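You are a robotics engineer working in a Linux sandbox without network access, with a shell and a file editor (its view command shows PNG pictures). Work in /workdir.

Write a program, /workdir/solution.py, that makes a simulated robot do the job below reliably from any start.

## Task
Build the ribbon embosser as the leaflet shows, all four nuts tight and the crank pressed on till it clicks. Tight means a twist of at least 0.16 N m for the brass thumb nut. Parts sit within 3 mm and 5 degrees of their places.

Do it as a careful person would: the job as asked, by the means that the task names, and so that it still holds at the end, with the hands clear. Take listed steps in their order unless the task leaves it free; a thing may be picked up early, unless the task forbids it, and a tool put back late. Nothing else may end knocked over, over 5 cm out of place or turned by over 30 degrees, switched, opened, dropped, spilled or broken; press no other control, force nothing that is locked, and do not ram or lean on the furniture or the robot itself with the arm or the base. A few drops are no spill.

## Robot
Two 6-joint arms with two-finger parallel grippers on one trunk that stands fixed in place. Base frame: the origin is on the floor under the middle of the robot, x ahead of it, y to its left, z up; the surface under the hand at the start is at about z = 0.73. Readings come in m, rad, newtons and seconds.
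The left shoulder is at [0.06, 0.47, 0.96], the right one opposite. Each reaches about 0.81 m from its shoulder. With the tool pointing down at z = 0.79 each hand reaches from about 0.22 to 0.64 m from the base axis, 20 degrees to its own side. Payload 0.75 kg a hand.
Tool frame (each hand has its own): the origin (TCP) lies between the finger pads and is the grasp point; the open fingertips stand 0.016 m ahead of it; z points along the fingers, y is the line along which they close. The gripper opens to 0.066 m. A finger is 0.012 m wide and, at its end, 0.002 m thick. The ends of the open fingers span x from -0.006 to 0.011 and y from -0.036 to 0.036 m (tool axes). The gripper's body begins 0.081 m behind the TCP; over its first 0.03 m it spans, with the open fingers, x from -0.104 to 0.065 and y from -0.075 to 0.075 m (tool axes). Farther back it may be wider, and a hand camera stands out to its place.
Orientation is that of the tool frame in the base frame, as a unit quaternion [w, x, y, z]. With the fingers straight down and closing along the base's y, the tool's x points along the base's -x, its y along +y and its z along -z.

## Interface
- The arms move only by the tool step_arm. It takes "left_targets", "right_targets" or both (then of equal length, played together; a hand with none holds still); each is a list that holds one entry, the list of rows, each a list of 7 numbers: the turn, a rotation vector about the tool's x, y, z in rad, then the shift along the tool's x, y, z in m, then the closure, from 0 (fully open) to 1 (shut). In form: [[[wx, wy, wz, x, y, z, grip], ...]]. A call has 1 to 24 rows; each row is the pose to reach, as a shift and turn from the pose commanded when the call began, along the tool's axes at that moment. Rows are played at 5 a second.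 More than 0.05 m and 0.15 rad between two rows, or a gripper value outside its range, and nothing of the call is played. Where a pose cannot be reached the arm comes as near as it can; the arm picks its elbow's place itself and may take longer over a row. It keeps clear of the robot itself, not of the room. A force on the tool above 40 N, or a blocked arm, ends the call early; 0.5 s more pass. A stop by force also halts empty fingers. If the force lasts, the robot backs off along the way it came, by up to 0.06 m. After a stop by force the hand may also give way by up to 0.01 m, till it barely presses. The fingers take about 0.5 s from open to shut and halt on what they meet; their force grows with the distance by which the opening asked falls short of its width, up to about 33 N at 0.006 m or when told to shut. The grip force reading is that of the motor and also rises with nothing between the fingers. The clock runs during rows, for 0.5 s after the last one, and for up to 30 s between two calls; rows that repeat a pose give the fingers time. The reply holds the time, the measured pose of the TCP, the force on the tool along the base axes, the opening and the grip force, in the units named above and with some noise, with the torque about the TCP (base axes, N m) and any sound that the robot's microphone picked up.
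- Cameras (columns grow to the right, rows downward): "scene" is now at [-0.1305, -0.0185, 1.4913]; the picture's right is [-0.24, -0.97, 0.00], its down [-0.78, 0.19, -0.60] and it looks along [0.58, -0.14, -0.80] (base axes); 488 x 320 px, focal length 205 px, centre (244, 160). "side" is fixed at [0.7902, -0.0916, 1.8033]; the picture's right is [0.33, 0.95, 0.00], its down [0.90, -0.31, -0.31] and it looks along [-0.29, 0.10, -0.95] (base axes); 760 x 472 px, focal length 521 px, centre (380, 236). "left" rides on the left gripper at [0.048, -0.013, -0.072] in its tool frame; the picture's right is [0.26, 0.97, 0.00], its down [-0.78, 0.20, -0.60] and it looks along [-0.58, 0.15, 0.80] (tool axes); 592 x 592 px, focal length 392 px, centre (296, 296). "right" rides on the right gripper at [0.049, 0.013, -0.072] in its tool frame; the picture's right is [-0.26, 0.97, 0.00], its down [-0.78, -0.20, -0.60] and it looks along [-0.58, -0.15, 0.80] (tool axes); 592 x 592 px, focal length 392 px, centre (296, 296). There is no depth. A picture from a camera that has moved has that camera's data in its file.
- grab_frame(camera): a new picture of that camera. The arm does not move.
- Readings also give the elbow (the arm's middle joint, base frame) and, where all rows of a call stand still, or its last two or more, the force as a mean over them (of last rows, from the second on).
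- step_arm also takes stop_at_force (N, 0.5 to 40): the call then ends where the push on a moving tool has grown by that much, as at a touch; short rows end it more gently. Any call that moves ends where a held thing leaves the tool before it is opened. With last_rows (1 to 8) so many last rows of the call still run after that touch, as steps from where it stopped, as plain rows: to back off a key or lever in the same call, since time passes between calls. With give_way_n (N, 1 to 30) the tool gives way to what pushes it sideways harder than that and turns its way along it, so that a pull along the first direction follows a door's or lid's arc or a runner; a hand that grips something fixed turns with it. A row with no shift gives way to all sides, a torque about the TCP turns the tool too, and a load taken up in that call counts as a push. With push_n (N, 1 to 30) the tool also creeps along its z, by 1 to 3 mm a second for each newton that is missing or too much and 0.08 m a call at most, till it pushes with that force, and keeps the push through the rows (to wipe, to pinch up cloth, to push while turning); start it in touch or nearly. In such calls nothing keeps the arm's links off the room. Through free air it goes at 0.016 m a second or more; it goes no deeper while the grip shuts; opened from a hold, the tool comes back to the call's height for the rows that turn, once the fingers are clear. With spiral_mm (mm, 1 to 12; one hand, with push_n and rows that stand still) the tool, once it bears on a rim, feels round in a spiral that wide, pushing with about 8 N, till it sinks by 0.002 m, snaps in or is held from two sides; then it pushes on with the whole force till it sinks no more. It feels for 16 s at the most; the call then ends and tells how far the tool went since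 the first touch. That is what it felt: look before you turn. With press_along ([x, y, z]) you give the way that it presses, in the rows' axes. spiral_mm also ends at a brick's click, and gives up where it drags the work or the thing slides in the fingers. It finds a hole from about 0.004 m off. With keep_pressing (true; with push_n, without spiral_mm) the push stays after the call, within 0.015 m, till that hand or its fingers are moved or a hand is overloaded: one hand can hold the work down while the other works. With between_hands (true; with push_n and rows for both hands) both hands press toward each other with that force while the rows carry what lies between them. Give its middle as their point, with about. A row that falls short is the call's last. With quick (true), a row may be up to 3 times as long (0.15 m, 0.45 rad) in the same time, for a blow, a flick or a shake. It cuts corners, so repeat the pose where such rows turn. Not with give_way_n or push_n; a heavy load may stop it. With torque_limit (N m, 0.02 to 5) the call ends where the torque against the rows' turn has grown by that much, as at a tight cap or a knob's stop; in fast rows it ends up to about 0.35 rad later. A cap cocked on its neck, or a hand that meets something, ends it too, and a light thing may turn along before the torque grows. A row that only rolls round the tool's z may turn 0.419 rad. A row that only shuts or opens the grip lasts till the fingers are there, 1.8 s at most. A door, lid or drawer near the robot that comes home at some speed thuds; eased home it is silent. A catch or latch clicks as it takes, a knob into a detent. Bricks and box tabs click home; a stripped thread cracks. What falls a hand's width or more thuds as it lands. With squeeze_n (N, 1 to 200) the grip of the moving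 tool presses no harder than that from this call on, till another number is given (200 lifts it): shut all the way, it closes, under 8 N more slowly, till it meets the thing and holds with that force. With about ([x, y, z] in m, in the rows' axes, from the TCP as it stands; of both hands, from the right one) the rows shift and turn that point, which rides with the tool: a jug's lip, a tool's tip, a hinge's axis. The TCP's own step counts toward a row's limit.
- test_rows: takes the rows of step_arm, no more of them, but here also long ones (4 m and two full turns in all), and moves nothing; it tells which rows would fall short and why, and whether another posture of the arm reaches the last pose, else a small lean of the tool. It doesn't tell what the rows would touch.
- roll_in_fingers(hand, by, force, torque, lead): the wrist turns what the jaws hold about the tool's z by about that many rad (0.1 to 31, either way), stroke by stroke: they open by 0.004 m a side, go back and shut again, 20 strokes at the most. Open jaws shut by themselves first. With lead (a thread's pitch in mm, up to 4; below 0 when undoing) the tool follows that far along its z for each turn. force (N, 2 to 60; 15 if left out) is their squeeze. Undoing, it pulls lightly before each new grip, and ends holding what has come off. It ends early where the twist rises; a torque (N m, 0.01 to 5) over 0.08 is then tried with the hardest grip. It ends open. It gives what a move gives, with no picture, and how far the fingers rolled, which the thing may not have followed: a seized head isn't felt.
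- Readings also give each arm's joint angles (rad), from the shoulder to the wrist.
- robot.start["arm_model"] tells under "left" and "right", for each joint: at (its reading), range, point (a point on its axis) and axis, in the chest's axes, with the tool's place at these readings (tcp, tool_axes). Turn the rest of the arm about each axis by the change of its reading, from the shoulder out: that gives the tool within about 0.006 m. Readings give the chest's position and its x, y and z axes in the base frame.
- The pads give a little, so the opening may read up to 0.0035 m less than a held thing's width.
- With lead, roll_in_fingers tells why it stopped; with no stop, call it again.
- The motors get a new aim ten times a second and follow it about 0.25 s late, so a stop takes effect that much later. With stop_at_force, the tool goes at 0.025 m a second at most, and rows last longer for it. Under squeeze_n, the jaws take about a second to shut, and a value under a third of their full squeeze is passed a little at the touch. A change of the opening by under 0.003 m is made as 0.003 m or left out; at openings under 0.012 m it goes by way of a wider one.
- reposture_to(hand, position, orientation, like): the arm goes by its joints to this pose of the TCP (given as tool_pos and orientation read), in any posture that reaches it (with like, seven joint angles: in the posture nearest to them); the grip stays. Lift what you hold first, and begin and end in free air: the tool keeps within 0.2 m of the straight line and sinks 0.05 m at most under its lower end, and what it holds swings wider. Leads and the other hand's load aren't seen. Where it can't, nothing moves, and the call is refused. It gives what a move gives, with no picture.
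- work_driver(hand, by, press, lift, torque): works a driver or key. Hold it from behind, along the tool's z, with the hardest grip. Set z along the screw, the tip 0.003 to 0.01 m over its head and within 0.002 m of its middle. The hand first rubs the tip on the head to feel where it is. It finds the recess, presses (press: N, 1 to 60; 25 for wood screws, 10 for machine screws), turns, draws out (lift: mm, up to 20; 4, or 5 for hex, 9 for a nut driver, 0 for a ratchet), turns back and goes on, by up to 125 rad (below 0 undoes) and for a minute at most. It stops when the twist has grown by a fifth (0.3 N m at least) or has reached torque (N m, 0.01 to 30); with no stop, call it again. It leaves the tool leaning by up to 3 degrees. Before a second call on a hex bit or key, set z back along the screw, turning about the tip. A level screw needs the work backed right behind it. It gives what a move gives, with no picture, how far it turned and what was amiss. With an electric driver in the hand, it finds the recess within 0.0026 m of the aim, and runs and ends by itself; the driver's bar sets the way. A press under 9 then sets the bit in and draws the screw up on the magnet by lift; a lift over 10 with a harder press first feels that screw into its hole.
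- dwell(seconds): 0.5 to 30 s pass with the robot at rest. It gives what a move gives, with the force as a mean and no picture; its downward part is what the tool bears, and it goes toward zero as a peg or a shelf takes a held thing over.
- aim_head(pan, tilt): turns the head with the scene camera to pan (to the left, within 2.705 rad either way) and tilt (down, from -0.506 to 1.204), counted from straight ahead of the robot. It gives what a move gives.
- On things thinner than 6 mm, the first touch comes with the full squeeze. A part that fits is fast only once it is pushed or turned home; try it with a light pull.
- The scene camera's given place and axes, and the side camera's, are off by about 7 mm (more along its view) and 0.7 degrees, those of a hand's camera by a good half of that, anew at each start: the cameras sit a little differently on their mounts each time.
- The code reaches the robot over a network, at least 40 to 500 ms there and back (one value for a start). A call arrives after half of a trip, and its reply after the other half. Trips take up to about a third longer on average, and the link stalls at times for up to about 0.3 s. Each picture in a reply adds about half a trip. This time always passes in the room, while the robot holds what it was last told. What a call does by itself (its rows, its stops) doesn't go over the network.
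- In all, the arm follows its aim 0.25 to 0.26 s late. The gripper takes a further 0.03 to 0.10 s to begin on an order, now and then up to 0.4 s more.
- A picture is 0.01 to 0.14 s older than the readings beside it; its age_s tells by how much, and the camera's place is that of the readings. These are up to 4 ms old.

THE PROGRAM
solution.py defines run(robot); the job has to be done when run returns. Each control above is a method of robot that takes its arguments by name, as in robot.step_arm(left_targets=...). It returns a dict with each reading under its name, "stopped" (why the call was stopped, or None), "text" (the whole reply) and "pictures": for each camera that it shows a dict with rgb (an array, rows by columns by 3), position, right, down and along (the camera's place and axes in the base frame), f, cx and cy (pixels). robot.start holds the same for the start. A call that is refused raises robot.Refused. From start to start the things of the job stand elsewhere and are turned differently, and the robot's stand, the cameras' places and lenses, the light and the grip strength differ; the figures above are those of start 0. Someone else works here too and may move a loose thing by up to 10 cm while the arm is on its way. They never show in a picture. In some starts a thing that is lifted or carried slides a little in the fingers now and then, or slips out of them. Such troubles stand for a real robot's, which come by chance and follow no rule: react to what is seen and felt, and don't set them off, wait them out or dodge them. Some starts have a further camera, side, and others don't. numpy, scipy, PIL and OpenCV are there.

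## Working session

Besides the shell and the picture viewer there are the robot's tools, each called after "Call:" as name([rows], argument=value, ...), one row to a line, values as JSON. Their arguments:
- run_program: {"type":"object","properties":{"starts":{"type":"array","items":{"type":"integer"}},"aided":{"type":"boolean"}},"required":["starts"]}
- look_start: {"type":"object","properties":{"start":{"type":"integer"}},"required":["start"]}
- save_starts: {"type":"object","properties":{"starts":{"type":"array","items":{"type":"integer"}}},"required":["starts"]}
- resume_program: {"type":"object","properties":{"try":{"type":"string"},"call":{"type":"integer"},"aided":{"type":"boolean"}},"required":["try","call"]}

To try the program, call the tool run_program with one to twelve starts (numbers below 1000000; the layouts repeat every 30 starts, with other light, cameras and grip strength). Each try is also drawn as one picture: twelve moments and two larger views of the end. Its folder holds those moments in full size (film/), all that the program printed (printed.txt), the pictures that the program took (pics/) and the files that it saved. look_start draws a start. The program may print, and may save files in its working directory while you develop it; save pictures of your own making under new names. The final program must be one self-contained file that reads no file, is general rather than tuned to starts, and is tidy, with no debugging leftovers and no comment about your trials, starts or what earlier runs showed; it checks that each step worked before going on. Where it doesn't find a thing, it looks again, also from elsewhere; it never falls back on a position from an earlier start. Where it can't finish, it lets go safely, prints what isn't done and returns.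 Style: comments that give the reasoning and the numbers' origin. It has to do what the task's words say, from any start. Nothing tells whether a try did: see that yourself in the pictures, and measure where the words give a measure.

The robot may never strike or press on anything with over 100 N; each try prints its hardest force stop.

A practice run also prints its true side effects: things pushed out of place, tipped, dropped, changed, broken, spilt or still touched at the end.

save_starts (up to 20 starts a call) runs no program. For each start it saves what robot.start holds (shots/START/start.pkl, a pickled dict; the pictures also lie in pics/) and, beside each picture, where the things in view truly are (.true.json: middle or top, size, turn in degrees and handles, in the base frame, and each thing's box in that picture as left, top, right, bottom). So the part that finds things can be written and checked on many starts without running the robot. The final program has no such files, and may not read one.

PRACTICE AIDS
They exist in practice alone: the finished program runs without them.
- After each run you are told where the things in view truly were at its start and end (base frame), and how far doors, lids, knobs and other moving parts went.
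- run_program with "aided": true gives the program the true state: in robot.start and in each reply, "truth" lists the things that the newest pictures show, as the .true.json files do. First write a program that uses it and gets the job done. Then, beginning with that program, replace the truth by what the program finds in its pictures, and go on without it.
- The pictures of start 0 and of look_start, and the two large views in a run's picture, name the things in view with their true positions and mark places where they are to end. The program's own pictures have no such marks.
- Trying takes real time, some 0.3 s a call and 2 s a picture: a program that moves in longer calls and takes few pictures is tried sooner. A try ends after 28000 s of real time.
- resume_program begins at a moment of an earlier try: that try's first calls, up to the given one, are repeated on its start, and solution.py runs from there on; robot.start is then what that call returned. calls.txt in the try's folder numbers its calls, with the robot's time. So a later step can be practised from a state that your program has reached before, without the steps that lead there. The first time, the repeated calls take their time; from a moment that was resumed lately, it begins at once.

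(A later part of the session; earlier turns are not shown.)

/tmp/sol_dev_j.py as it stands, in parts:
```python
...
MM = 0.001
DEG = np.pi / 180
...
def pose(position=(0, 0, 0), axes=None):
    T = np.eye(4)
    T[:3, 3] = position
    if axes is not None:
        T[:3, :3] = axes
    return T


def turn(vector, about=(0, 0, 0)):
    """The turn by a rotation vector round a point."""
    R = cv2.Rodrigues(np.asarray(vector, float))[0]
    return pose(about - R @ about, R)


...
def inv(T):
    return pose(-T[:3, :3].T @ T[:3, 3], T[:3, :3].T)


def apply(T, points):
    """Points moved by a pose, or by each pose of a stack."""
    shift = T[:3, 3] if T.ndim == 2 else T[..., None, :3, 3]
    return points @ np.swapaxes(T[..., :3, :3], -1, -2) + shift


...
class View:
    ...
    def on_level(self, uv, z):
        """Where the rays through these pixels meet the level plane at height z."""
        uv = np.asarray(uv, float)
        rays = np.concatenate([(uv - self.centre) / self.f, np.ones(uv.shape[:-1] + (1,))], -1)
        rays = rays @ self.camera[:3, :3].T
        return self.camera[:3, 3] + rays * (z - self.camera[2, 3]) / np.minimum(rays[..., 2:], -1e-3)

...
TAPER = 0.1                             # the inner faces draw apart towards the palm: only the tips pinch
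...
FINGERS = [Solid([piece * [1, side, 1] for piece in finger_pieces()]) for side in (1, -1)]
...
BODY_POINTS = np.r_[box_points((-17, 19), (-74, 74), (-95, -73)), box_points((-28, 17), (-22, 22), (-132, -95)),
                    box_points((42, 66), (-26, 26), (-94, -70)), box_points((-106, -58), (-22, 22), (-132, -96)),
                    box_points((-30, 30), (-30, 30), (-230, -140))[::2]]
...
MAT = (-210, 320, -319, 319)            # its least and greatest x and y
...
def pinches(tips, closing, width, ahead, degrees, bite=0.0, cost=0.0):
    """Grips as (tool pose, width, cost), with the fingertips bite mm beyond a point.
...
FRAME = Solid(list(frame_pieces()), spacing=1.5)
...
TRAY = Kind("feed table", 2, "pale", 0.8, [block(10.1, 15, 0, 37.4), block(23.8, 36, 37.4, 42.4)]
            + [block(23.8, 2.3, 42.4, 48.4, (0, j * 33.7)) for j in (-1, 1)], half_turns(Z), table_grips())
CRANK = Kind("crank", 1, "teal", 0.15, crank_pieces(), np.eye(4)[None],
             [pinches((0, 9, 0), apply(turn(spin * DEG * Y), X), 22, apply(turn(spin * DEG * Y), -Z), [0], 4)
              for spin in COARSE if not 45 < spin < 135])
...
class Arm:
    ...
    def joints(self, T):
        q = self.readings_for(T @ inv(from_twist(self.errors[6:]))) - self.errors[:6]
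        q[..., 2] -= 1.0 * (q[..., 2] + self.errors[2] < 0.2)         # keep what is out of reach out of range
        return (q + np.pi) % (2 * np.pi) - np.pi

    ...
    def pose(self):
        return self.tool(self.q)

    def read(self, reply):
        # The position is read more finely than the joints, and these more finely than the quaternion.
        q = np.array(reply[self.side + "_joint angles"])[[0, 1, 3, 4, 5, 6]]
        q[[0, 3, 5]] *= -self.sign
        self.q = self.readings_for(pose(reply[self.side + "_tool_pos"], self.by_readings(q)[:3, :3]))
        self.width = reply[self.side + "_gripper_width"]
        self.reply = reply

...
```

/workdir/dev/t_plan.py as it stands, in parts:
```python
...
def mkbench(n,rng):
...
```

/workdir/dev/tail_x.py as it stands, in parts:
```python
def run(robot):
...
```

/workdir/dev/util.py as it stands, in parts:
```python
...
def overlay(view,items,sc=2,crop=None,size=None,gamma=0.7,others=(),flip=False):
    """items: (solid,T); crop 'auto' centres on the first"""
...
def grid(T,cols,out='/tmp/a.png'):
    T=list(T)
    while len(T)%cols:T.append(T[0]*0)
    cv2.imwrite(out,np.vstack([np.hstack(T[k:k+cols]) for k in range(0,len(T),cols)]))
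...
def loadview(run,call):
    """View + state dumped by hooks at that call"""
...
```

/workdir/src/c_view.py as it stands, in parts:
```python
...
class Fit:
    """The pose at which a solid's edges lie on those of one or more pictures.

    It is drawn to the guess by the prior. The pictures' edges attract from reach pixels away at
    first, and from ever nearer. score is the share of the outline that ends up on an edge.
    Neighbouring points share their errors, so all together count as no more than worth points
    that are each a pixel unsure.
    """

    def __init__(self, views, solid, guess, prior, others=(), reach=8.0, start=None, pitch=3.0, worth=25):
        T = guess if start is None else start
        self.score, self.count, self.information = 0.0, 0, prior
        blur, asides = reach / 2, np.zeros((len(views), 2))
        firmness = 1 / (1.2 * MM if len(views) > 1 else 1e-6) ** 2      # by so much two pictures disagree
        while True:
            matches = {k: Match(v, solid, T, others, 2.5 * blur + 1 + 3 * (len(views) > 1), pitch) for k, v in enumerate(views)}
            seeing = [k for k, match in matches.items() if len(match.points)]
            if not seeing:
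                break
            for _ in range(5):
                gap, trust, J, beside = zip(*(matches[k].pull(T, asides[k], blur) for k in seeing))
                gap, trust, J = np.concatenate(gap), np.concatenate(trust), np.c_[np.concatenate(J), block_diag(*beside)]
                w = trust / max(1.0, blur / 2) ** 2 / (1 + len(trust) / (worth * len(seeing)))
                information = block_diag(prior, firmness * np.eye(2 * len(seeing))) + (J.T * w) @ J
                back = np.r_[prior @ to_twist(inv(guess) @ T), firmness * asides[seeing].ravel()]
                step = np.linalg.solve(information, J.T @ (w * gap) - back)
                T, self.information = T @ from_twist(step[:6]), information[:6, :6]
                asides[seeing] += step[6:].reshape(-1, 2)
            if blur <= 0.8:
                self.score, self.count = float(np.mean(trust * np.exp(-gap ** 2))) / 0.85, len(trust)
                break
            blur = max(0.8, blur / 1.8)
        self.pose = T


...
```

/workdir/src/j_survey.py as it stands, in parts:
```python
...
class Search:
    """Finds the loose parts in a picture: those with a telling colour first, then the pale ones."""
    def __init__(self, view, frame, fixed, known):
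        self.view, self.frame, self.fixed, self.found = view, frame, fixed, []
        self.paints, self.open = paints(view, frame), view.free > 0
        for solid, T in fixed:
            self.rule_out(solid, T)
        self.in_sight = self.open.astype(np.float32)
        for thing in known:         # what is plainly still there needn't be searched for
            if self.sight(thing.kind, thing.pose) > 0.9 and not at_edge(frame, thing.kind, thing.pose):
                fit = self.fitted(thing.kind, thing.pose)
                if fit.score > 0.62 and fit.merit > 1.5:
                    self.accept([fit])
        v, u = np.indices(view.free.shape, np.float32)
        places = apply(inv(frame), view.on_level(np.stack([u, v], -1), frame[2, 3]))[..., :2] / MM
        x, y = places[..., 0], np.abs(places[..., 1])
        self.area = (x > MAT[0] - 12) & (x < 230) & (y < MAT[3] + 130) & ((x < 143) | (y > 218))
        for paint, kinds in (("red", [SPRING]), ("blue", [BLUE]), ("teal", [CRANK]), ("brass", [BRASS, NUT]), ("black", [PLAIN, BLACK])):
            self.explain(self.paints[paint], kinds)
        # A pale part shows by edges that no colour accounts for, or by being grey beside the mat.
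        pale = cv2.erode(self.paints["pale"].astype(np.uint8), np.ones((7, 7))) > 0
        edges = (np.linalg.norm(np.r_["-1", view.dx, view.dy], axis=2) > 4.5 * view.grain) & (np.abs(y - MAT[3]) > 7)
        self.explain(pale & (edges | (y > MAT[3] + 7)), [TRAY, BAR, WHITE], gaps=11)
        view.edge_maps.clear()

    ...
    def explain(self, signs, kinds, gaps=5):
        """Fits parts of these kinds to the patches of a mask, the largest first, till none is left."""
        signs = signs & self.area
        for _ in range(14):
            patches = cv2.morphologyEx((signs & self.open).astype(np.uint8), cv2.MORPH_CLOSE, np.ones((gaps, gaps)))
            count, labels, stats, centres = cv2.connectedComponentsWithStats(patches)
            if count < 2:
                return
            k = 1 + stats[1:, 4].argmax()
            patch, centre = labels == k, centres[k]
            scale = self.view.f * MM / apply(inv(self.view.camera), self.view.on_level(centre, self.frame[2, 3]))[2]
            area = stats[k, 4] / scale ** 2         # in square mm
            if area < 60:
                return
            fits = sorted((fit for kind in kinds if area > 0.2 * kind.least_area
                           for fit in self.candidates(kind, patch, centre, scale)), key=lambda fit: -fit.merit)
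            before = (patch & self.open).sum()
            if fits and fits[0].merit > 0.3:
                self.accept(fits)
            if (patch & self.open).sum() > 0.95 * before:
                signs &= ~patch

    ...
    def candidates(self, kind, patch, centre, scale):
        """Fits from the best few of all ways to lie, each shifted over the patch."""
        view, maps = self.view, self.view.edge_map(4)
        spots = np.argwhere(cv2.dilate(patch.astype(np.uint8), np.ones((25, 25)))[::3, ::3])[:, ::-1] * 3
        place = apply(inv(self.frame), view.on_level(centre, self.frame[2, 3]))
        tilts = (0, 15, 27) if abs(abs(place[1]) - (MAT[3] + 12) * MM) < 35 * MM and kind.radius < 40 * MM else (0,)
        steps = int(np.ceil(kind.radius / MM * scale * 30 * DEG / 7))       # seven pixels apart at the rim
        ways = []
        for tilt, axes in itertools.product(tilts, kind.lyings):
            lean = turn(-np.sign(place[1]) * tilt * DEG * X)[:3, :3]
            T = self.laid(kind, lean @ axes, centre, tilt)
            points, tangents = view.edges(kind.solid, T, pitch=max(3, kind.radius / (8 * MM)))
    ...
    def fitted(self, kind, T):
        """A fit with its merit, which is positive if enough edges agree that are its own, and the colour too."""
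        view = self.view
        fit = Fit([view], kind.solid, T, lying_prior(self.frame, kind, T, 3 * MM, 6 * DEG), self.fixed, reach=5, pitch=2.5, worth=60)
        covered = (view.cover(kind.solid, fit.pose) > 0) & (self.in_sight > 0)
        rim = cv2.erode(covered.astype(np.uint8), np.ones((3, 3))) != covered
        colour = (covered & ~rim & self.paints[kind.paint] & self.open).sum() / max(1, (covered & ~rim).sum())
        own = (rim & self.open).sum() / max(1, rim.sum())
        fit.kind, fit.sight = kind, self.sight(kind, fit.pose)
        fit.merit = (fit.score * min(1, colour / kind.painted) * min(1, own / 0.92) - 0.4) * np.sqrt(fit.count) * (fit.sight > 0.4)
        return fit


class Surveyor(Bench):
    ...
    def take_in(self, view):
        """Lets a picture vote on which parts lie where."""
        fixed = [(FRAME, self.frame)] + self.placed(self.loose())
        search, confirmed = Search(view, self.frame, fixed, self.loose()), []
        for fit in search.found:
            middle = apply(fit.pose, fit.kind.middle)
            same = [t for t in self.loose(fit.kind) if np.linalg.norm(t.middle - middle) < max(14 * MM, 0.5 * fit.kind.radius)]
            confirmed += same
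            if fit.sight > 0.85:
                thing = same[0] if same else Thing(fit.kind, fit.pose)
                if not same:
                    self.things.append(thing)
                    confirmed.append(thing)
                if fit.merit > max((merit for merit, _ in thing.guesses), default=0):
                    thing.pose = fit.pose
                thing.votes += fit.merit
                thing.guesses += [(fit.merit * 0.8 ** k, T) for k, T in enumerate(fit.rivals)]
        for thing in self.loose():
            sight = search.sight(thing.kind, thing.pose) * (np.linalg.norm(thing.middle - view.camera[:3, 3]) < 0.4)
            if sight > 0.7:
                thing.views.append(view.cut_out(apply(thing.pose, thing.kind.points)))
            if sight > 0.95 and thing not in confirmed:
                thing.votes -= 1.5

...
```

View /tmp/a.png

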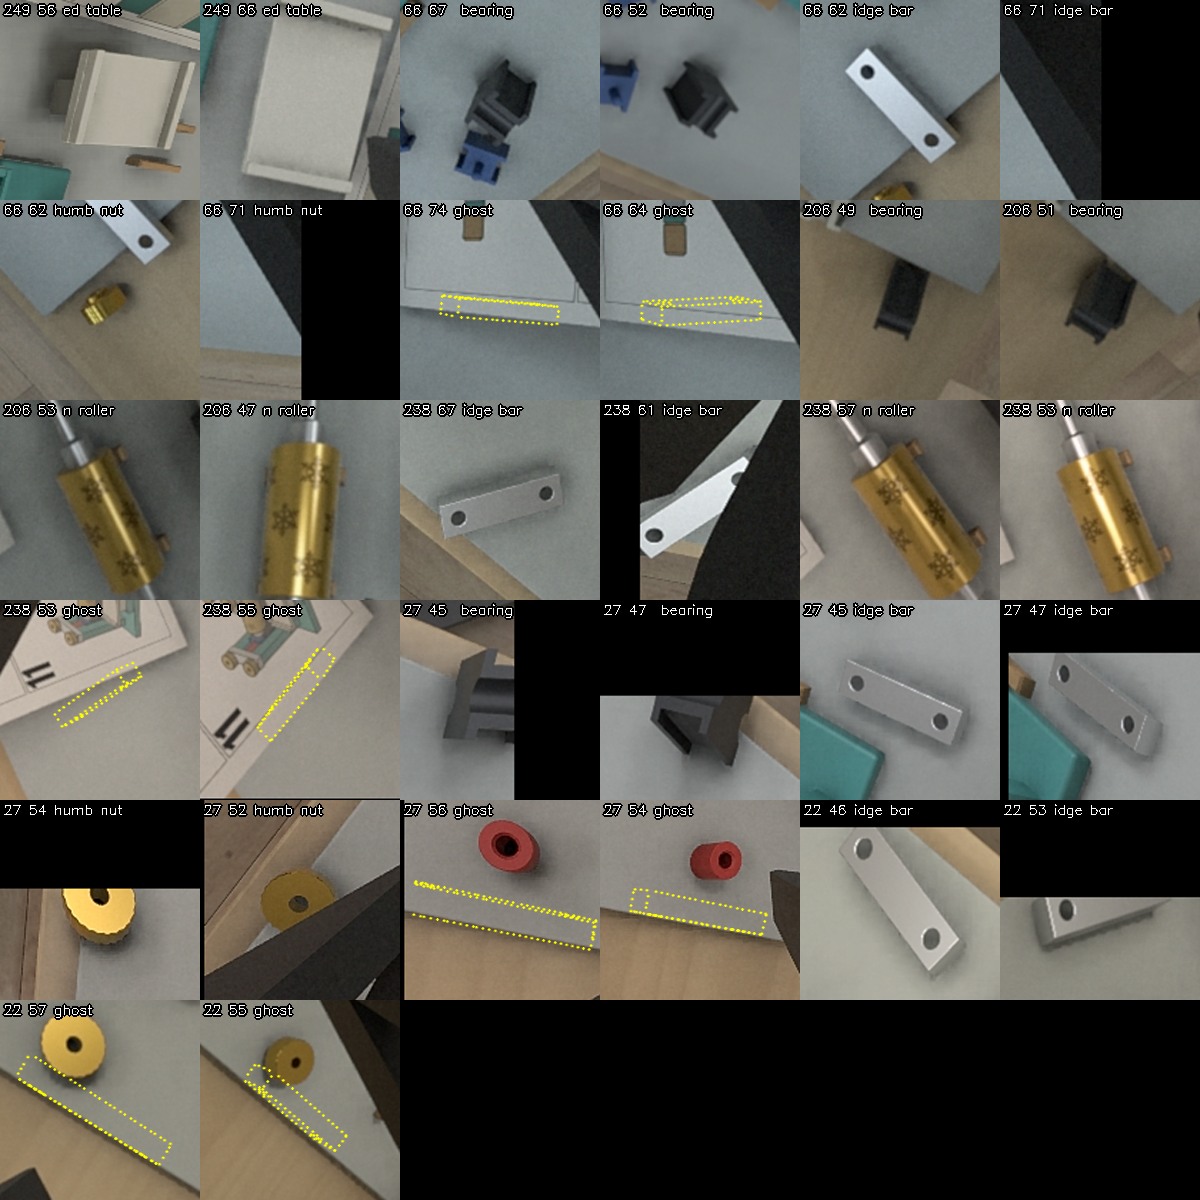

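```bash
cd /workdir; export OMP_NUM_THREADS=1; python3 - <<'EOF'
s=open('/workdir/src/c_view.py').read()
s=s.replace('''                self.score, self.count = float(np.mean(trust * np.exp(-gap ** 2))) / 0.85, len(trust)
''','''                hits = trust * np.exp(-gap ** 2) / 0.85
                normals = np.concatenate([matches[k].normal for k in seeing])
                shares = np.linalg.solve(normals.T @ normals + 1e-3 * np.eye(2), (normals.T * hits) @ normals)
                self.score, self.weakest, self.count = hits.mean(), np.linalg.eigvals(shares).real.min(), len(hits)
''').replace("self.score, self.count, self.information = 0.0, 0, prior","self.score, self.weakest, self.count, self.information = 0.0, 0.0, 0, prior")
s=s.replace("score is the share of the outline that ends up on an edge.","score is the share of the outline that ends up on an edge, and\n    weakest is that share for the direction that does worst.")
open('/workdir/src/c_view.py','w').write(s)
s=open('/workdir/src/j_survey.py').read()
s=s.replace('''        fit.merit = (fit.score * min(1, colour / kind.painted) * min(1, own / 0.92) - 0.4) * np.sqrt(fit.count) * (fit.sight > 0.4)
''','''        x, y, _ = apply(inv(self.frame) @ fit.pose, kind.middle) / MM
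        agreement = (fit.score + fit.weakest) / 2 * min(1, colour / kind.painted) * min(1, own / 0.92)
        fit.merit = (agreement - 0.35) * np.sqrt(fit.count) * (fit.sight > 0.4 and (x < 150 or abs(y) > 208))
        fit.dbg = colour, own
''')
open('/workdir/src/j_survey.py','w').write(s)
EOF
cat > dev/t_dbg.py <<'EOF'
from t_det import *
old=Search.fitted
def fitted(s,kind,T):
    f=old(s,kind,T);L.append(f);return f
Search.fitted=fitted
for n,c,p in eval(sys.argv[1]):
    v=loadview(glob.glob('/workdir/runs/0[12]3_start%d'%n)[0],c);L=[];s=Search(v,v.frame,[(FRAME,v.frame)],[])
    near=[f for f in L if np.linalg.norm(apply(inv(v.frame)@f.pose,f.kind.middle)[:2]*1e3-p)<35]
    print(n,c,len(near))
    for f in sorted(near,key=lambda f:-f.score*np.sqrt(f.count))[:3]: print('   ',f.kind.name,f in s.found,'sc/weak/col/own/sight/merit',np.r_[f.score,f.weakest,f.dbg,f.sight,f.merit],f.count,apply(inv(v.frame)@f.pose,f.kind.middle)*1e3)
EOF
cd dev; python3 t_dbg.py "[(249,56,(108,-70)),(249,66,(108,-70)),(66,67,(-142,-18)),(66,52,(-142,-18)),(66,62,(-172,-334)),(206,49,(-166,339)),(206,51,(-166,339)),(206,53,(79,205)),(206,47,(79,205)),(238,57,(79,205)),(238,53,(79,205))]"
```

```text
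249 56 12
    black middle bearing False sc/weak/col/own/sight/merit [ 0.37  0.36  0.48  1.    1.   -1.62] 195 [120.35 -52.56  13.02]
    feed table False sc/weak/col/own/sight/merit [ 0.26  0.2   0.97  1.    1.   -2.06] 285 [118.48 -77.49  28.02]
    black middle bearing False sc/weak/col/own/sight/merit [ 0.29  0.24  0.37  1.    1.   -3.07] 192 [109.23 -54.07  13.65]
249 66 8
    feed table False sc/weak/col/own/sight/merit [ 0.35  0.33  1.    1.    0.87 -0.11] 281 [126.62 -81.83  27.31]
    feed table False sc/weak/col/own/sight/merit [ 0.31  0.26  1.    1.    0.94 -1.27] 339 [ 98.51 -78.6   28.1 ]
    feed table False sc/weak/col/own/sight/merit [ 0.3   0.19  1.    1.    1.   -1.95] 341 [109.02 -83.4   28.21]
66 67 11
    black middle bearing True sc/weak/col/own/sight/merit [0.57 0.51 0.96 0.86 1.   2.05] 170 [-141.84  -17.9    16.04]
    white lower bearing False sc/weak/col/own/sight/merit [ 0.25  0.16  0.19  0.36  1.   -3.79] 131 [-141.6   -34.35   13.59]
    black plain roller False sc/weak/col/own/sight/merit [ 0.19  0.17  0.28  1.    0.92 -3.64] 212 [-115.95  -24.25   16.05]
66 52 9
    black middle bearing True sc/weak/col/own/sight/merit [0.42 0.4  0.98 1.   1.   0.73] 164 [-141.38  -16.83   15.86]
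    black middle bearing False sc/weak/col/own/sight/merit [ 0.28  0.16  0.75  1.    1.   -1.55] 145 [-148.2   -15.18   17.13]
    black middle bearing False sc/weak/col/own/sight/merit [ 0.17  0.11  0.85  1.    1.   -2.55] 146 [-144.16  -22.     13.07]
66 62 16
    thumb nut False sc/weak/col/own/sight/merit [ 0.64  0.08  0.19  1.    1.   -1.71] 59 [-164.27 -326.32    1.44]
    thumb nut True sc/weak/col/own/sight/merit [0.4  0.4  0.72 1.   1.   0.37] 60 [-165.71 -335.66    1.78]
    bridge bar False sc/weak/col/own/sight/merit [ 0.25  0.21  1.    1.    1.   -1.49] 153 [-149.75 -310.72    4.11]
206 49 11
    black middle bearing False sc/weak/col/own/sight/merit [ 0.39  0.3   0.89  1.    1.   -0.01] 170 [-166.37  338.34   10.24]
    black middle bearing False sc/weak/col/own/sight/merit [ 0.37  0.3   0.89  1.    1.   -0.15] 173 [-166.03  336.79   12.24]
    black middle bearing False sc/weak/col/own/sight/merit [ 0.37  0.31  0.88  1.    1.   -0.13] 169 [-166.2   337.78   10.89]
206 51 13
    black middle bearing True sc/weak/col/own/sight/merit [0.38 0.37 0.84 1.   1.   0.37] 175 [-167.14  340.86    8.48]
    black middle bearing False sc/weak/col/own/sight/merit [ 0.3   0.17  0.7   1.    1.   -1.73] 177 [-169.94  332.15    5.58]
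    black middle bearing False sc/weak/col/own/sight/merit [ 0.3   0.24  0.86  1.    1.   -1.09] 180 [-165.29  339.27   13.05]
206 53 24
    brass pattern roller False sc/weak/col/own/sight/merit [ 0.32  0.23  0.56  1.    1.   -1.17] 252 [ 78.28 209.98  15.72]
    brass pattern roller False sc/weak/col/own/sight/merit [ 0.27  0.23  0.56  1.    1.   -1.61] 257 [ 78.18 213.86  15.69]
    black middle bearing False sc/weak/col/own/sight/merit [ 0.29  0.16  0.09  1.    1.   -4.41] 187 [ 75.62 196.41  10.73]
206 47 21
    brass pattern roller True sc/weak/col/own/sight/merit [0.43 0.4  0.53 1.   1.   1.13] 286 [ 80.43 211.29  15.58]
    brass pattern roller False sc/weak/col/own/sight/merit [ 0.35  0.34  0.54  1.    1.   -0.03] 284 [ 79.98 215.14  15.19]
    feed table False sc/weak/col/own/sight/merit [ 0.25  0.11  0.26  0.64  1.   -5.57] 323 [ 68.52 226.67  27.33]
238 57 24
    brass pattern roller True sc/weak/col/own/sight/merit [0.43 0.4  0.57 1.   1.   1.14] 272 [ 77.68 209.96  15.39]
    black middle bearing False sc/weak/col/own/sight/merit [ 0.38  0.19  0.1   0.42  1.   -4.84] 211 [ 61.14 194.84  13.34]
    bridge bar False sc/weak/col/own/sight/merit [ 0.41  0.11  0.    0.    1.   -4.39] 157 [ 92.25 211.15   8.61]
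238 53 30
    brass pattern roller False sc/weak/col/own/sight/merit [0.38 0.36 0.51 1.   1.   0.24] 236 [ 78.77 210.33  15.35]
    feed table False sc/weak/col/own/sight/merit [ 0.35  0.02  0.68  0.75  1.   -3.66] 265 [ 44.66 209.63  26.94]
    bridge bar False sc/weak/col/own/sight/merit [ 0.44  0.16  0.06  1.    1.   -3.87] 143 [ 93.65 217.05   4.56]
```

```bash
cd /workdir; export OMP_NUM_THREADS=1; python3 - <<'EOF'
s=open('/workdir/src/j_survey.py').read()
s=s.replace("fit.merit = (agreement - 0.35) *","fit.merit = (agreement - (0.36 if kind.paint == \"pale\" else 0.26)) *")
s=s.replace("if fit.score > 0.62 and fit.merit > 1.5:","if fit.merit > 2.2:")
s=s.replace("spots = np.argwhere(cv2.dilate(patch.astype(np.uint8), np.ones((25, 25)))[::3, ::3])[:, ::-1] * 3",
"grow = 2 * int(scale * (28 if kind is TRAY else 20 if kind is CRANK else 9)) + 1       # how far its middle may be from a patch\n        spots = np.argwhere(cv2.dilate(patch.astype(np.uint8), np.ones((grow, grow)))[::3, ::3])[:, ::-1] * 3")
s=s.replace("if fit.sight > 0.85:","if fit.sight > 0.75:")
open('/workdir/src/j_survey.py','w').write(s)
EOF
cd dev; python3 - <<'EOF'
import cProfile,pstats,resource
from t_det import *
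print(resource.getrusage(0).ru_maxrss/1e3)
v=loadview('023_start249',56)
cProfile.run("s=Search(v,v.frame,[(FRAME,v.frame)],[])","/tmp/p")
print(resource.getrusage(0).ru_maxrss/1e3,[(f.kind.name[:6],round(f.merit,1)) for f in s.found])
pstats.Stats("/tmp/p").sort_stats("tottime").print_stats(9)
EOF
```

```text
102.884
198.92 [('red sp', np.float64(3.7)), ('blue u', np.float64(4.9)), ('brass ', np.float64(5.2)), ('thumb ', np.float64(3.2)), ('thumb ', np.float64(2.8)), ('black ', np.float64(4.3)), ('black ', np.float64(5.8)), ('white ', np.float64(3.4))]
Thu Dec 31 14:42:56 2026    /tmp/p

         3293774 function calls (3256639 primitive calls) in 8.030 seconds

   Ordered by: internal time
   List reduced from 216 to 9 due to restriction <9>

   ncalls  tottime  percall  cumtime  percall filename:lineno(function)
     3764    1.424    0.000    1.424    0.000 {method 'take' of 'numpy.ndarray' objects}
    67408    0.893    0.000    0.893    0.000 {method 'reduce' of 'numpy.ufunc' objects}
      255    0.640    0.003    7.918    0.031 /tmp/sol_dev_j.py:1409(candidates)
    11289    0.532    0.000    1.044    0.000 /tmp/sol_dev_j.py:1431(<genexpr>)
    32070    0.246    0.000    0.294    0.000 /tmp/sol_dev_j.py:47(apply)
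     2296    0.173    0.000    0.657    0.000 /tmp/sol_dev_j.py:220(hidden)
```

```bash
cd /workdir/dev; export OMP_NUM_THREADS=1; cat > t_d2.py <<'EOF'
from t_det import *
T=[]
old=Search.candidates
def cand(s,kind,patch,centre,scale):
    if kind is TRAY: P[patch]=np.random.randint(80,255,3)
    return old(s,kind,patch,centre,scale)
Search.candidates=cand
for c in (56,66):
    v=loadview('023_start249',c);P=np.zeros((592,592,3),np.uint8);s=Search(v,v.frame,[(FRAME,v.frame)],[])
    U=v.frame@pose([.108,-.070,-.0006])@turn(185*DEG*Z);s.open=v.free>0
    f=s.fitted(TRAY,U);print(f.score,f.weakest,f.dbg,f.merit,v.grain)
    T+=[overlay(v,[(TRAY.solid,f.pose)],size=592),P]
grid(T,2)
EOF
python3 t_d2.py
```

```text
0.8480056812107282 0.8075364447695678 (np.float64(0.9481279251170047), np.float64(1.0)) 7.26175969971431 0.44195318
0.6909174324254191 0.5504688379770821 (np.float64(1.0), np.float64(1.0)) 4.856175040826572 0.87658805
```

View /tmp/a.png

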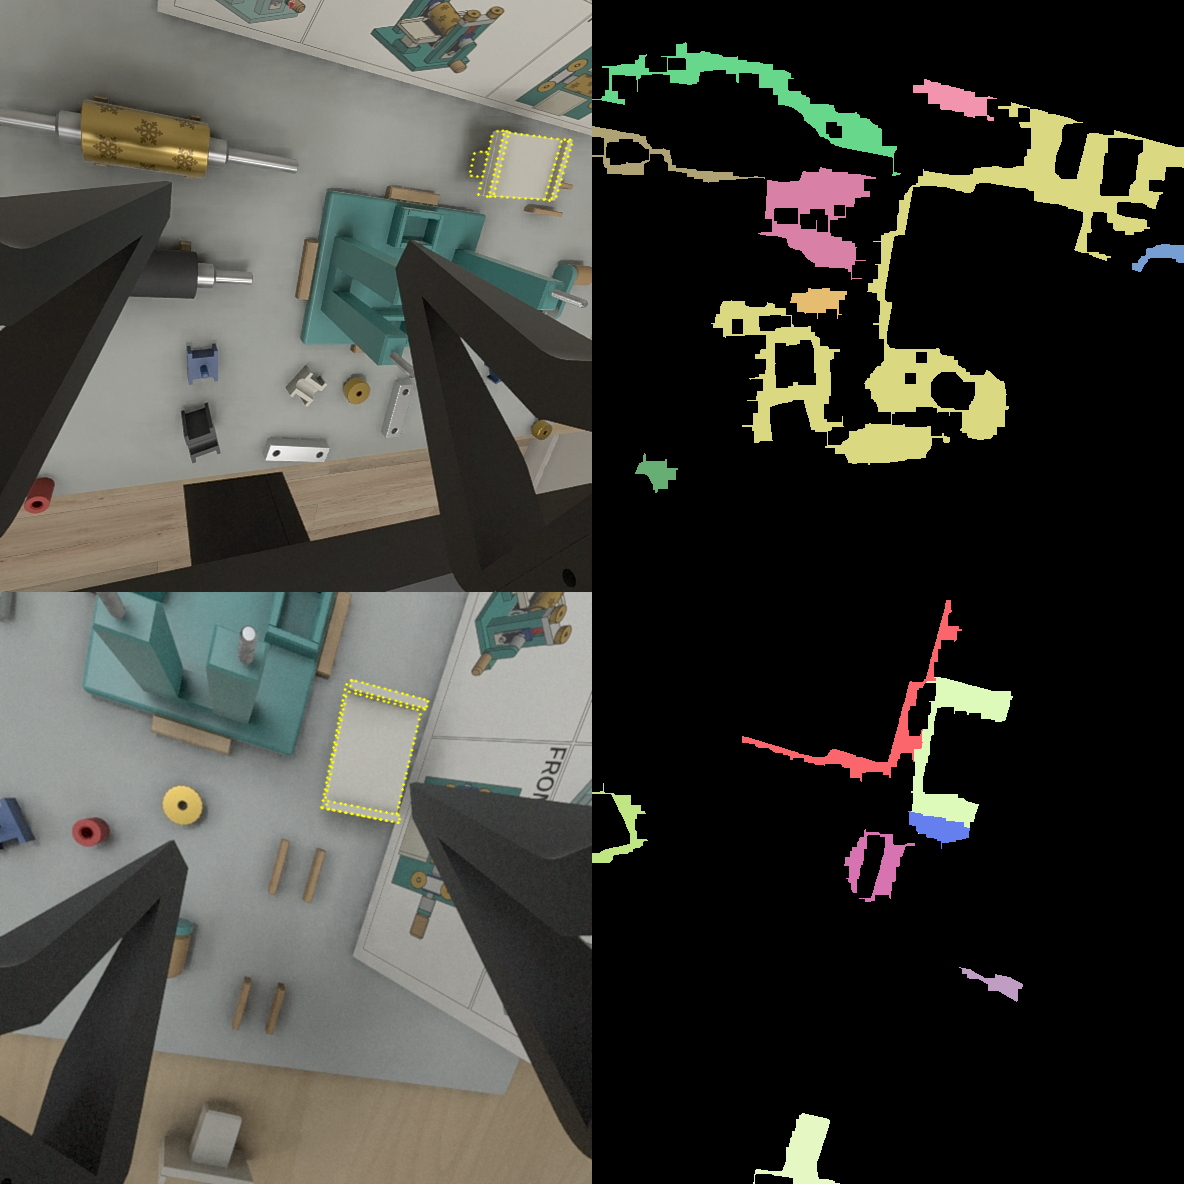

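```bash
cd /workdir; export OMP_NUM_THREADS=1; python3 - <<'EOF'
s=open('/workdir/src/j_survey.py').read()
s=s.replace('''        edges = (np.linalg.norm(np.r_["-1", view.dx, view.dy], axis=2) > 4.5 * view.grain) & (np.abs(y - MAT[3]) > 7)
''','''        slope = np.linalg.norm(np.r_["-1", view.dx, view.dy], axis=2)
        sharp = slope - cv2.morphologyEx(slope, cv2.MORPH_OPEN, np.ones((7, 7)))        # unlike a shadow's rim
        edges = (sharp > 3.5 * view.grain) & (np.abs(y - MAT[3]) > 7)
''')
i=s.index("        signs = signs & self.area");j=s.index("            if area < 60:")
s=s[:i]+'''        signs = signs & self.area
        for _ in range(14):
            patches = cv2.morphologyEx((signs & self.open).astype(np.uint8), cv2.MORPH_CLOSE, np.ones((gaps, gaps)))
            seed = cv2.minMaxLoc(cv2.blur(patches.astype(np.float32), (31, 31)) * patches)[3]
            scale = self.view.f * MM / apply(inv(self.view.camera), self.view.on_level(seed, self.frame[2, 3]))[2]
            labels = cv2.connectedComponents(patches & cv2.circle(np.zeros_like(patches), seed, int(abs(60 * scale)), 1, -1))[1]
            patch = (labels == labels[seed[::-1]]) & (labels > 0)
            area = patch.sum() / scale ** 2         # in square mm
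'''+s[j:]
s=s.replace('''            fits = sorted((fit for kind in kinds if area > 0.2 * kind.least_area
''','''            centre = np.argwhere(patch).mean(0)[::-1]
            fits = sorted((fit for kind in kinds if area > min(0.25 * kind.least_area, 250)
''').replace("if area < 60:","if area < 50:").replace("patches of a mask, the largest first","patches of a mask, the densest first")
open('/workdir/src/j_survey.py','w').write(s)
EOF
cd dev; sed -i 's/ or tt\[.tilt.\]>5 and t.kind not in(PLAIN,BRASS))/)/' t_sur.py; (python3 t_sur.py 103 249 35 66 0 27 > /tmp/o1 2>&1 &  python3 t_sur.py 137 170 206 238 22 > /tmp/o2 2>&1; wait); cat /tmp/o1 /tmp/o2 | sed 's/np.float64//g'
```

```text
103 19 35s dropped [] weakest [('blue ', (4.3), (0.63)), ('thumb', (6.6), (0.65)), ('feed ', (7.2), (0.63))]
     black middle bearing votes 10.4 score 0.52 views 2 25 [-0.44 -0.34 -0.3   1.4   6.14]
249 19 49s dropped [] weakest [('white', (2.1), (0.74)), ('feed ', (4.8), (0.6)), ('bridg', (13.1), (0.8))]
35 19 61s dropped [] weakest [('crank', (6.9), (0.76)), ('black', (10.0), (0.61)), ('white', (10.2), (0.7))]
66 19 44s dropped [('bridg', (1.7)), ('white', (0.5))] weakest [('thumb', (1.1), (0.42)), ('white', (4.9), (0.62)), ('bridg', (5.9), (0.84))]
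     brass pattern roller votes 9.0 score 0.49 views 3 90 [ 0.63  0.35 -1.83  0.    0.  ]
     thumb nut votes 1.1 score 0.42 views 1 90 [ 6.05 -1.86 -0.6  -7.91  0.  ]
0 19 25s dropped [('bridg', (2.8)), ('bridg', (1.0))] weakest [('crank', (2.0), (0.46)), ('thumb', (2.6), (0.68)), ('feed ', (3.0), (0.72))]
     black middle bearing votes 6.3 score 0.67 views 1 90 [-1.29  0.57  6.94 -0.02  0.  ]
     crank votes 2.0 score 0.46 views 1 None None
27 17 31s dropped [] weakest [('blue ', (4.3), (0.64)), ('red s', (4.5), (0.76)), ('feed ', (4.5), (0.68))]
137 19 45s dropped [] weakest [('black', (4.8), (0.71)), ('white', (7.7), (0.74)), ('red s', (8.3), (0.78))]
170 19 48s dropped [('bridg', (0.6)), ('thumb', (0.6))] weakest [('thumb', (6.0), (0.69)), ('white', (7.2), (0.7)), ('bridg', (8.6), (0.59))]
206 19 40s dropped [] weakest [('brass', (1.1), (0.39)), ('black', (2.7), (0.39)), ('red s', (11.7), (0.71))]
     brass pattern roller votes 1.1 score 0.39 views 2 90 [ 0.56  0.73 -1.97  0.    0.  ]
     black middle bearing votes 2.7 score 0.39 views 2 20 [-1.2   3.25 -4.42 11.85  0.96]
     bridge bar votes 14.5 score 0.79 views 3 17 [-1.21  0.57 -0.28 -3.98 -2.06]
238 19 41s dropped [] weakest [('bridg', (4.7), (0.72)), ('feed ', (6.2), (0.72)), ('brass', (9.2), (0.54))]
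     thumb nut votes 10.2 score 0.56 views 2 90 [-0.07 -0.02 -0.48 -6.32  0.  ]
22 18 29s dropped [] weakest [('blue ', (2.7), (0.82)), ('bridg', (3.4), (0.69)), ('white', (4.0), (0.79))]
     white lower bearing votes 8.5 score 0.85 views 1 0 [-3.05  1.13  0.11  0.13  0.24]
     white lower bearing votes 4.0 score 0.79 views 1 26 [-2.09  0.18 -0.76 -0.22  3.27]
     thumb nut votes 4.2 score 0.85 views 1 0 [ 0.16  2.92  0.23 14.96  0.  ]
```

```bash
cd /workdir/dev; export OMP_NUM_THREADS=1; cat > t_far2.py <<'EOF'
from t_plan import *
b=mkbench(0,np.random.default_rng(0));arm=b.arms[1];F=b.frame
one=FINGERS[0].points[::2]
def pts(op): o=one+op/2*Y;return np.r_[o,o*[1,-1,1]]
P=np.r_[pts(0.016)]
def box(p,c,h): d=np.abs(p-c)-h;return np.linalg.norm(np.maximum(d,0),axis=-1)+np.minimum(d.max(-1),0)
def sdf(p):
    p=p*1e3;p=np.concatenate([p[...,:1],np.abs(p[...,1:2]),p[...,2:]],-1)
    r=np.hypot(p[...,0]-24,p[...,1]-62)-12.5;z=np.abs(p[...,2]-125)-6.5
    nut=np.hypot(np.maximum(r,0),np.maximum(z,0))+np.minimum(np.maximum(r,z),0)
    return np.min([box(p,[0,62,54],[32,8,54]),box(p,[0,62,113.2],[33,9,5.4]),nut,box(p,[0,0,5],[65.3,81.6,5.7]),p[...,2]+.6,box(p,[46,0,12],[16,20,12])],0)
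rows=[]
for pitch,x,angle,bey,drop,tx,ty in itertools.product(np.arange(15,46,3)*DEG,(21,23),np.arange(-30,31,2.),(5,),(4,9),(0,4),(0,3)):
    ahead, closing = np.array([0, np.cos(pitch), -np.sin(pitch)]), np.array([0, np.sin(pitch), np.cos(pitch)])
    beyond = min(5.5 / np.sin(pitch + TAPER) - 4.9 * abs(np.sin(angle * DEG)), bey)
    width = np.array([0, 4.6, 11]) @ closing
    for k,(g,w,_) in enumerate(pinches(np.array([x, -31.4, 48.4]) - width / 2 * closing + beyond * ahead, closing, width, ahead, [angle])):
        T=pose(np.array([46.1,0,10.7+drop])*MM)@turn(np.array([tx,ty,0])*DEG)@g
        rows.append((pitch/DEG,x,angle,bey,drop,tx,ty,k,T))
T=np.array([r[-1] for r in rows]);A=np.array([r[:-1] for r in rows]);q=arm.joints(F@T)
ok=(q[:,2]>0.3)&(q[:,1]<1.27)&(q[:,4]>.15);T,A,q=T[ok],A[ok],q[ok]
room=np.array([sdf(apply(t,P)).min() for t in T]);body=np.array([sdf(apply(t,BODY_POINTS)).min() for t in T])
for name,sel in (('any',np.ones(len(A),bool)),('no tilt',(A[:,5]==0)&(A[:,6]==0)),('no tilt, drop4',(A[:,5]==0)&(A[:,6]==0)&(A[:,4]==4))):
  for m in (2.5,1,0):
    ok=sel&(room>m)&(body>3);print(name,'margin',m)
    for k in [k for k in np.argsort(q[:,1]) if ok[k]][:2]: print('  ',A[k],q[k],room[k].round(1),body[k].round(1))
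print(b.robot.start['arm_model']['right']['range'])
EOF
python3 t_far2.py
```

```text
any margin 2.5
   [ 33.  23. -14.   5.   9.   4.   3.   0.] [ 0.45  1.22  0.71  1.21  0.8  -0.1 ] 2.5 9.4
   [ 24.  23. -16.   5.   9.   4.   3.   0.] [ 0.44  1.22  0.82  1.53  0.79 -0.37] 2.7 13.8
any margin 1
   [ 36.  23. -16.   5.   4.   4.   3.   0.] [ 0.46  1.19  0.76  1.16  0.74 -0.08] 1.9 4.4
   [ 30.  23. -16.   5.   9.   4.   3.   0.] [ 0.45  1.2   0.8   1.35  0.75 -0.23] 1.9 9.3
any margin 0
   [ 33.  23. -16.   5.   9.   4.   3.   0.] [ 0.46  1.19  0.78  1.25  0.75 -0.16] 1.0 6.9
   [ 21.  23. -20.   5.   9.   4.   3.   0.] [ 0.45  1.19  0.93  1.73  0.74 -0.54] 0.6 10.6
no tilt margin 2.5
no tilt margin 1
   [ 30.  23. -12.   5.   4.   0.   0.   0.] [ 0.46  1.23  0.7   1.19  0.8  -0.13] 1.0 7.7
   [ 27.  23. -12.   5.   4.   0.   0.   0.] [ 0.45  1.24  0.71  1.28  0.81 -0.2 ] 1.0 10.2
no tilt margin 0
   [ 30.  23. -12.   5.   4.   0.   0.   0.] [ 0.46  1.23  0.7   1.19  0.8  -0.13] 1.0 7.7
   [ 27.  23. -12.   5.   4.   0.   0.   0.] [ 0.45  1.24  0.71  1.28  0.81 -0.2 ] 1.0 10.2
no tilt, drop4 margin 2.5
no tilt, drop4 margin 1
   [ 30.  23. -12.   5.   4.   0.   0.   0.] [ 0.46  1.23  0.7   1.19  0.8  -0.13] 1.0 7.7
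   [ 27.  23. -12.   5.   4.   0.   0.   0.] [ 0.45  1.24  0.71  1.28  0.81 -0.2 ] 1.0 10.2
no tilt, drop4 margin 0
   [ 30.  23. -12.   5.   4.   0.   0.   0.] [ 0.46  1.23  0.7   1.19  0.8  -0.13] 1.0 7.7
   [ 27.  23. -12.   5.   4.   0.   0.   0.] [ 0.45  1.24  0.71  1.28  0.81 -0.2 ] 1.0 10.2
[[-3.05433, 3.05433], [-1.81514, 1.22173], [0.0, 0.0], [0.03491, 3.10669], [-3.05433, 3.05433], [-1.8326, 2.19911], [-3.05433, 3.05433]]
```

```bash
cd /workdir; ls; wc -l src/*.py dev/*.py; cat dev/build.sh
```

```text
__pycache__
dev
pics
runs
shots
solution.py
src
start0
    84 src/a_base.py
   146 src/b_solid.py
   216 src/c_view.py
    59 src/d_hand.py
   176 src/e_kit.py
   187 src/f_arm.py
    60 src/g_room.py
   217 src/h_bench.py
   138 src/i_plan.py
   250 src/j_survey.py
   207 src/k_handling.py
    21 dev/hand.py
    57 dev/hooks.py
    66 dev/lib0.py
    12 dev/mont.py
    12 dev/plot.py
   119 dev/shapes.py
    11 dev/smoke.py
    21 dev/stiff.py
    22 dev/t_col.py
    27 dev/t_cov.py
    13 dev/t_d2.py
    10 dev/t_dbg.py
    38 dev/t_det.py
    21 dev/t_far.py
    27 dev/t_far2.py
    19 dev/t_miss.py
    14 dev/t_ov.py
    47 dev/t_plan.py
    23 dev/t_plan2.py
    21 dev/t_sur.py
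    24 dev/tail_a.py
    19 dev/tail_b.py
    13 dev/tail_c.py
    11 dev/tail_x.py
    61 dev/util.py
    11 dev/v1.py
     9 dev/v2.py
     7 dev/v3.py
    11 dev/v4.py
     7 dev/v5.py
  2514 total
#!/bin/sh
# dev/build.sh [tail] -> solution.py
cd /workdir; cat src/*.py "$@" > solution.py; python3 -m py_compile solution.py && echo built $(wc -l < solution.py) lines
```

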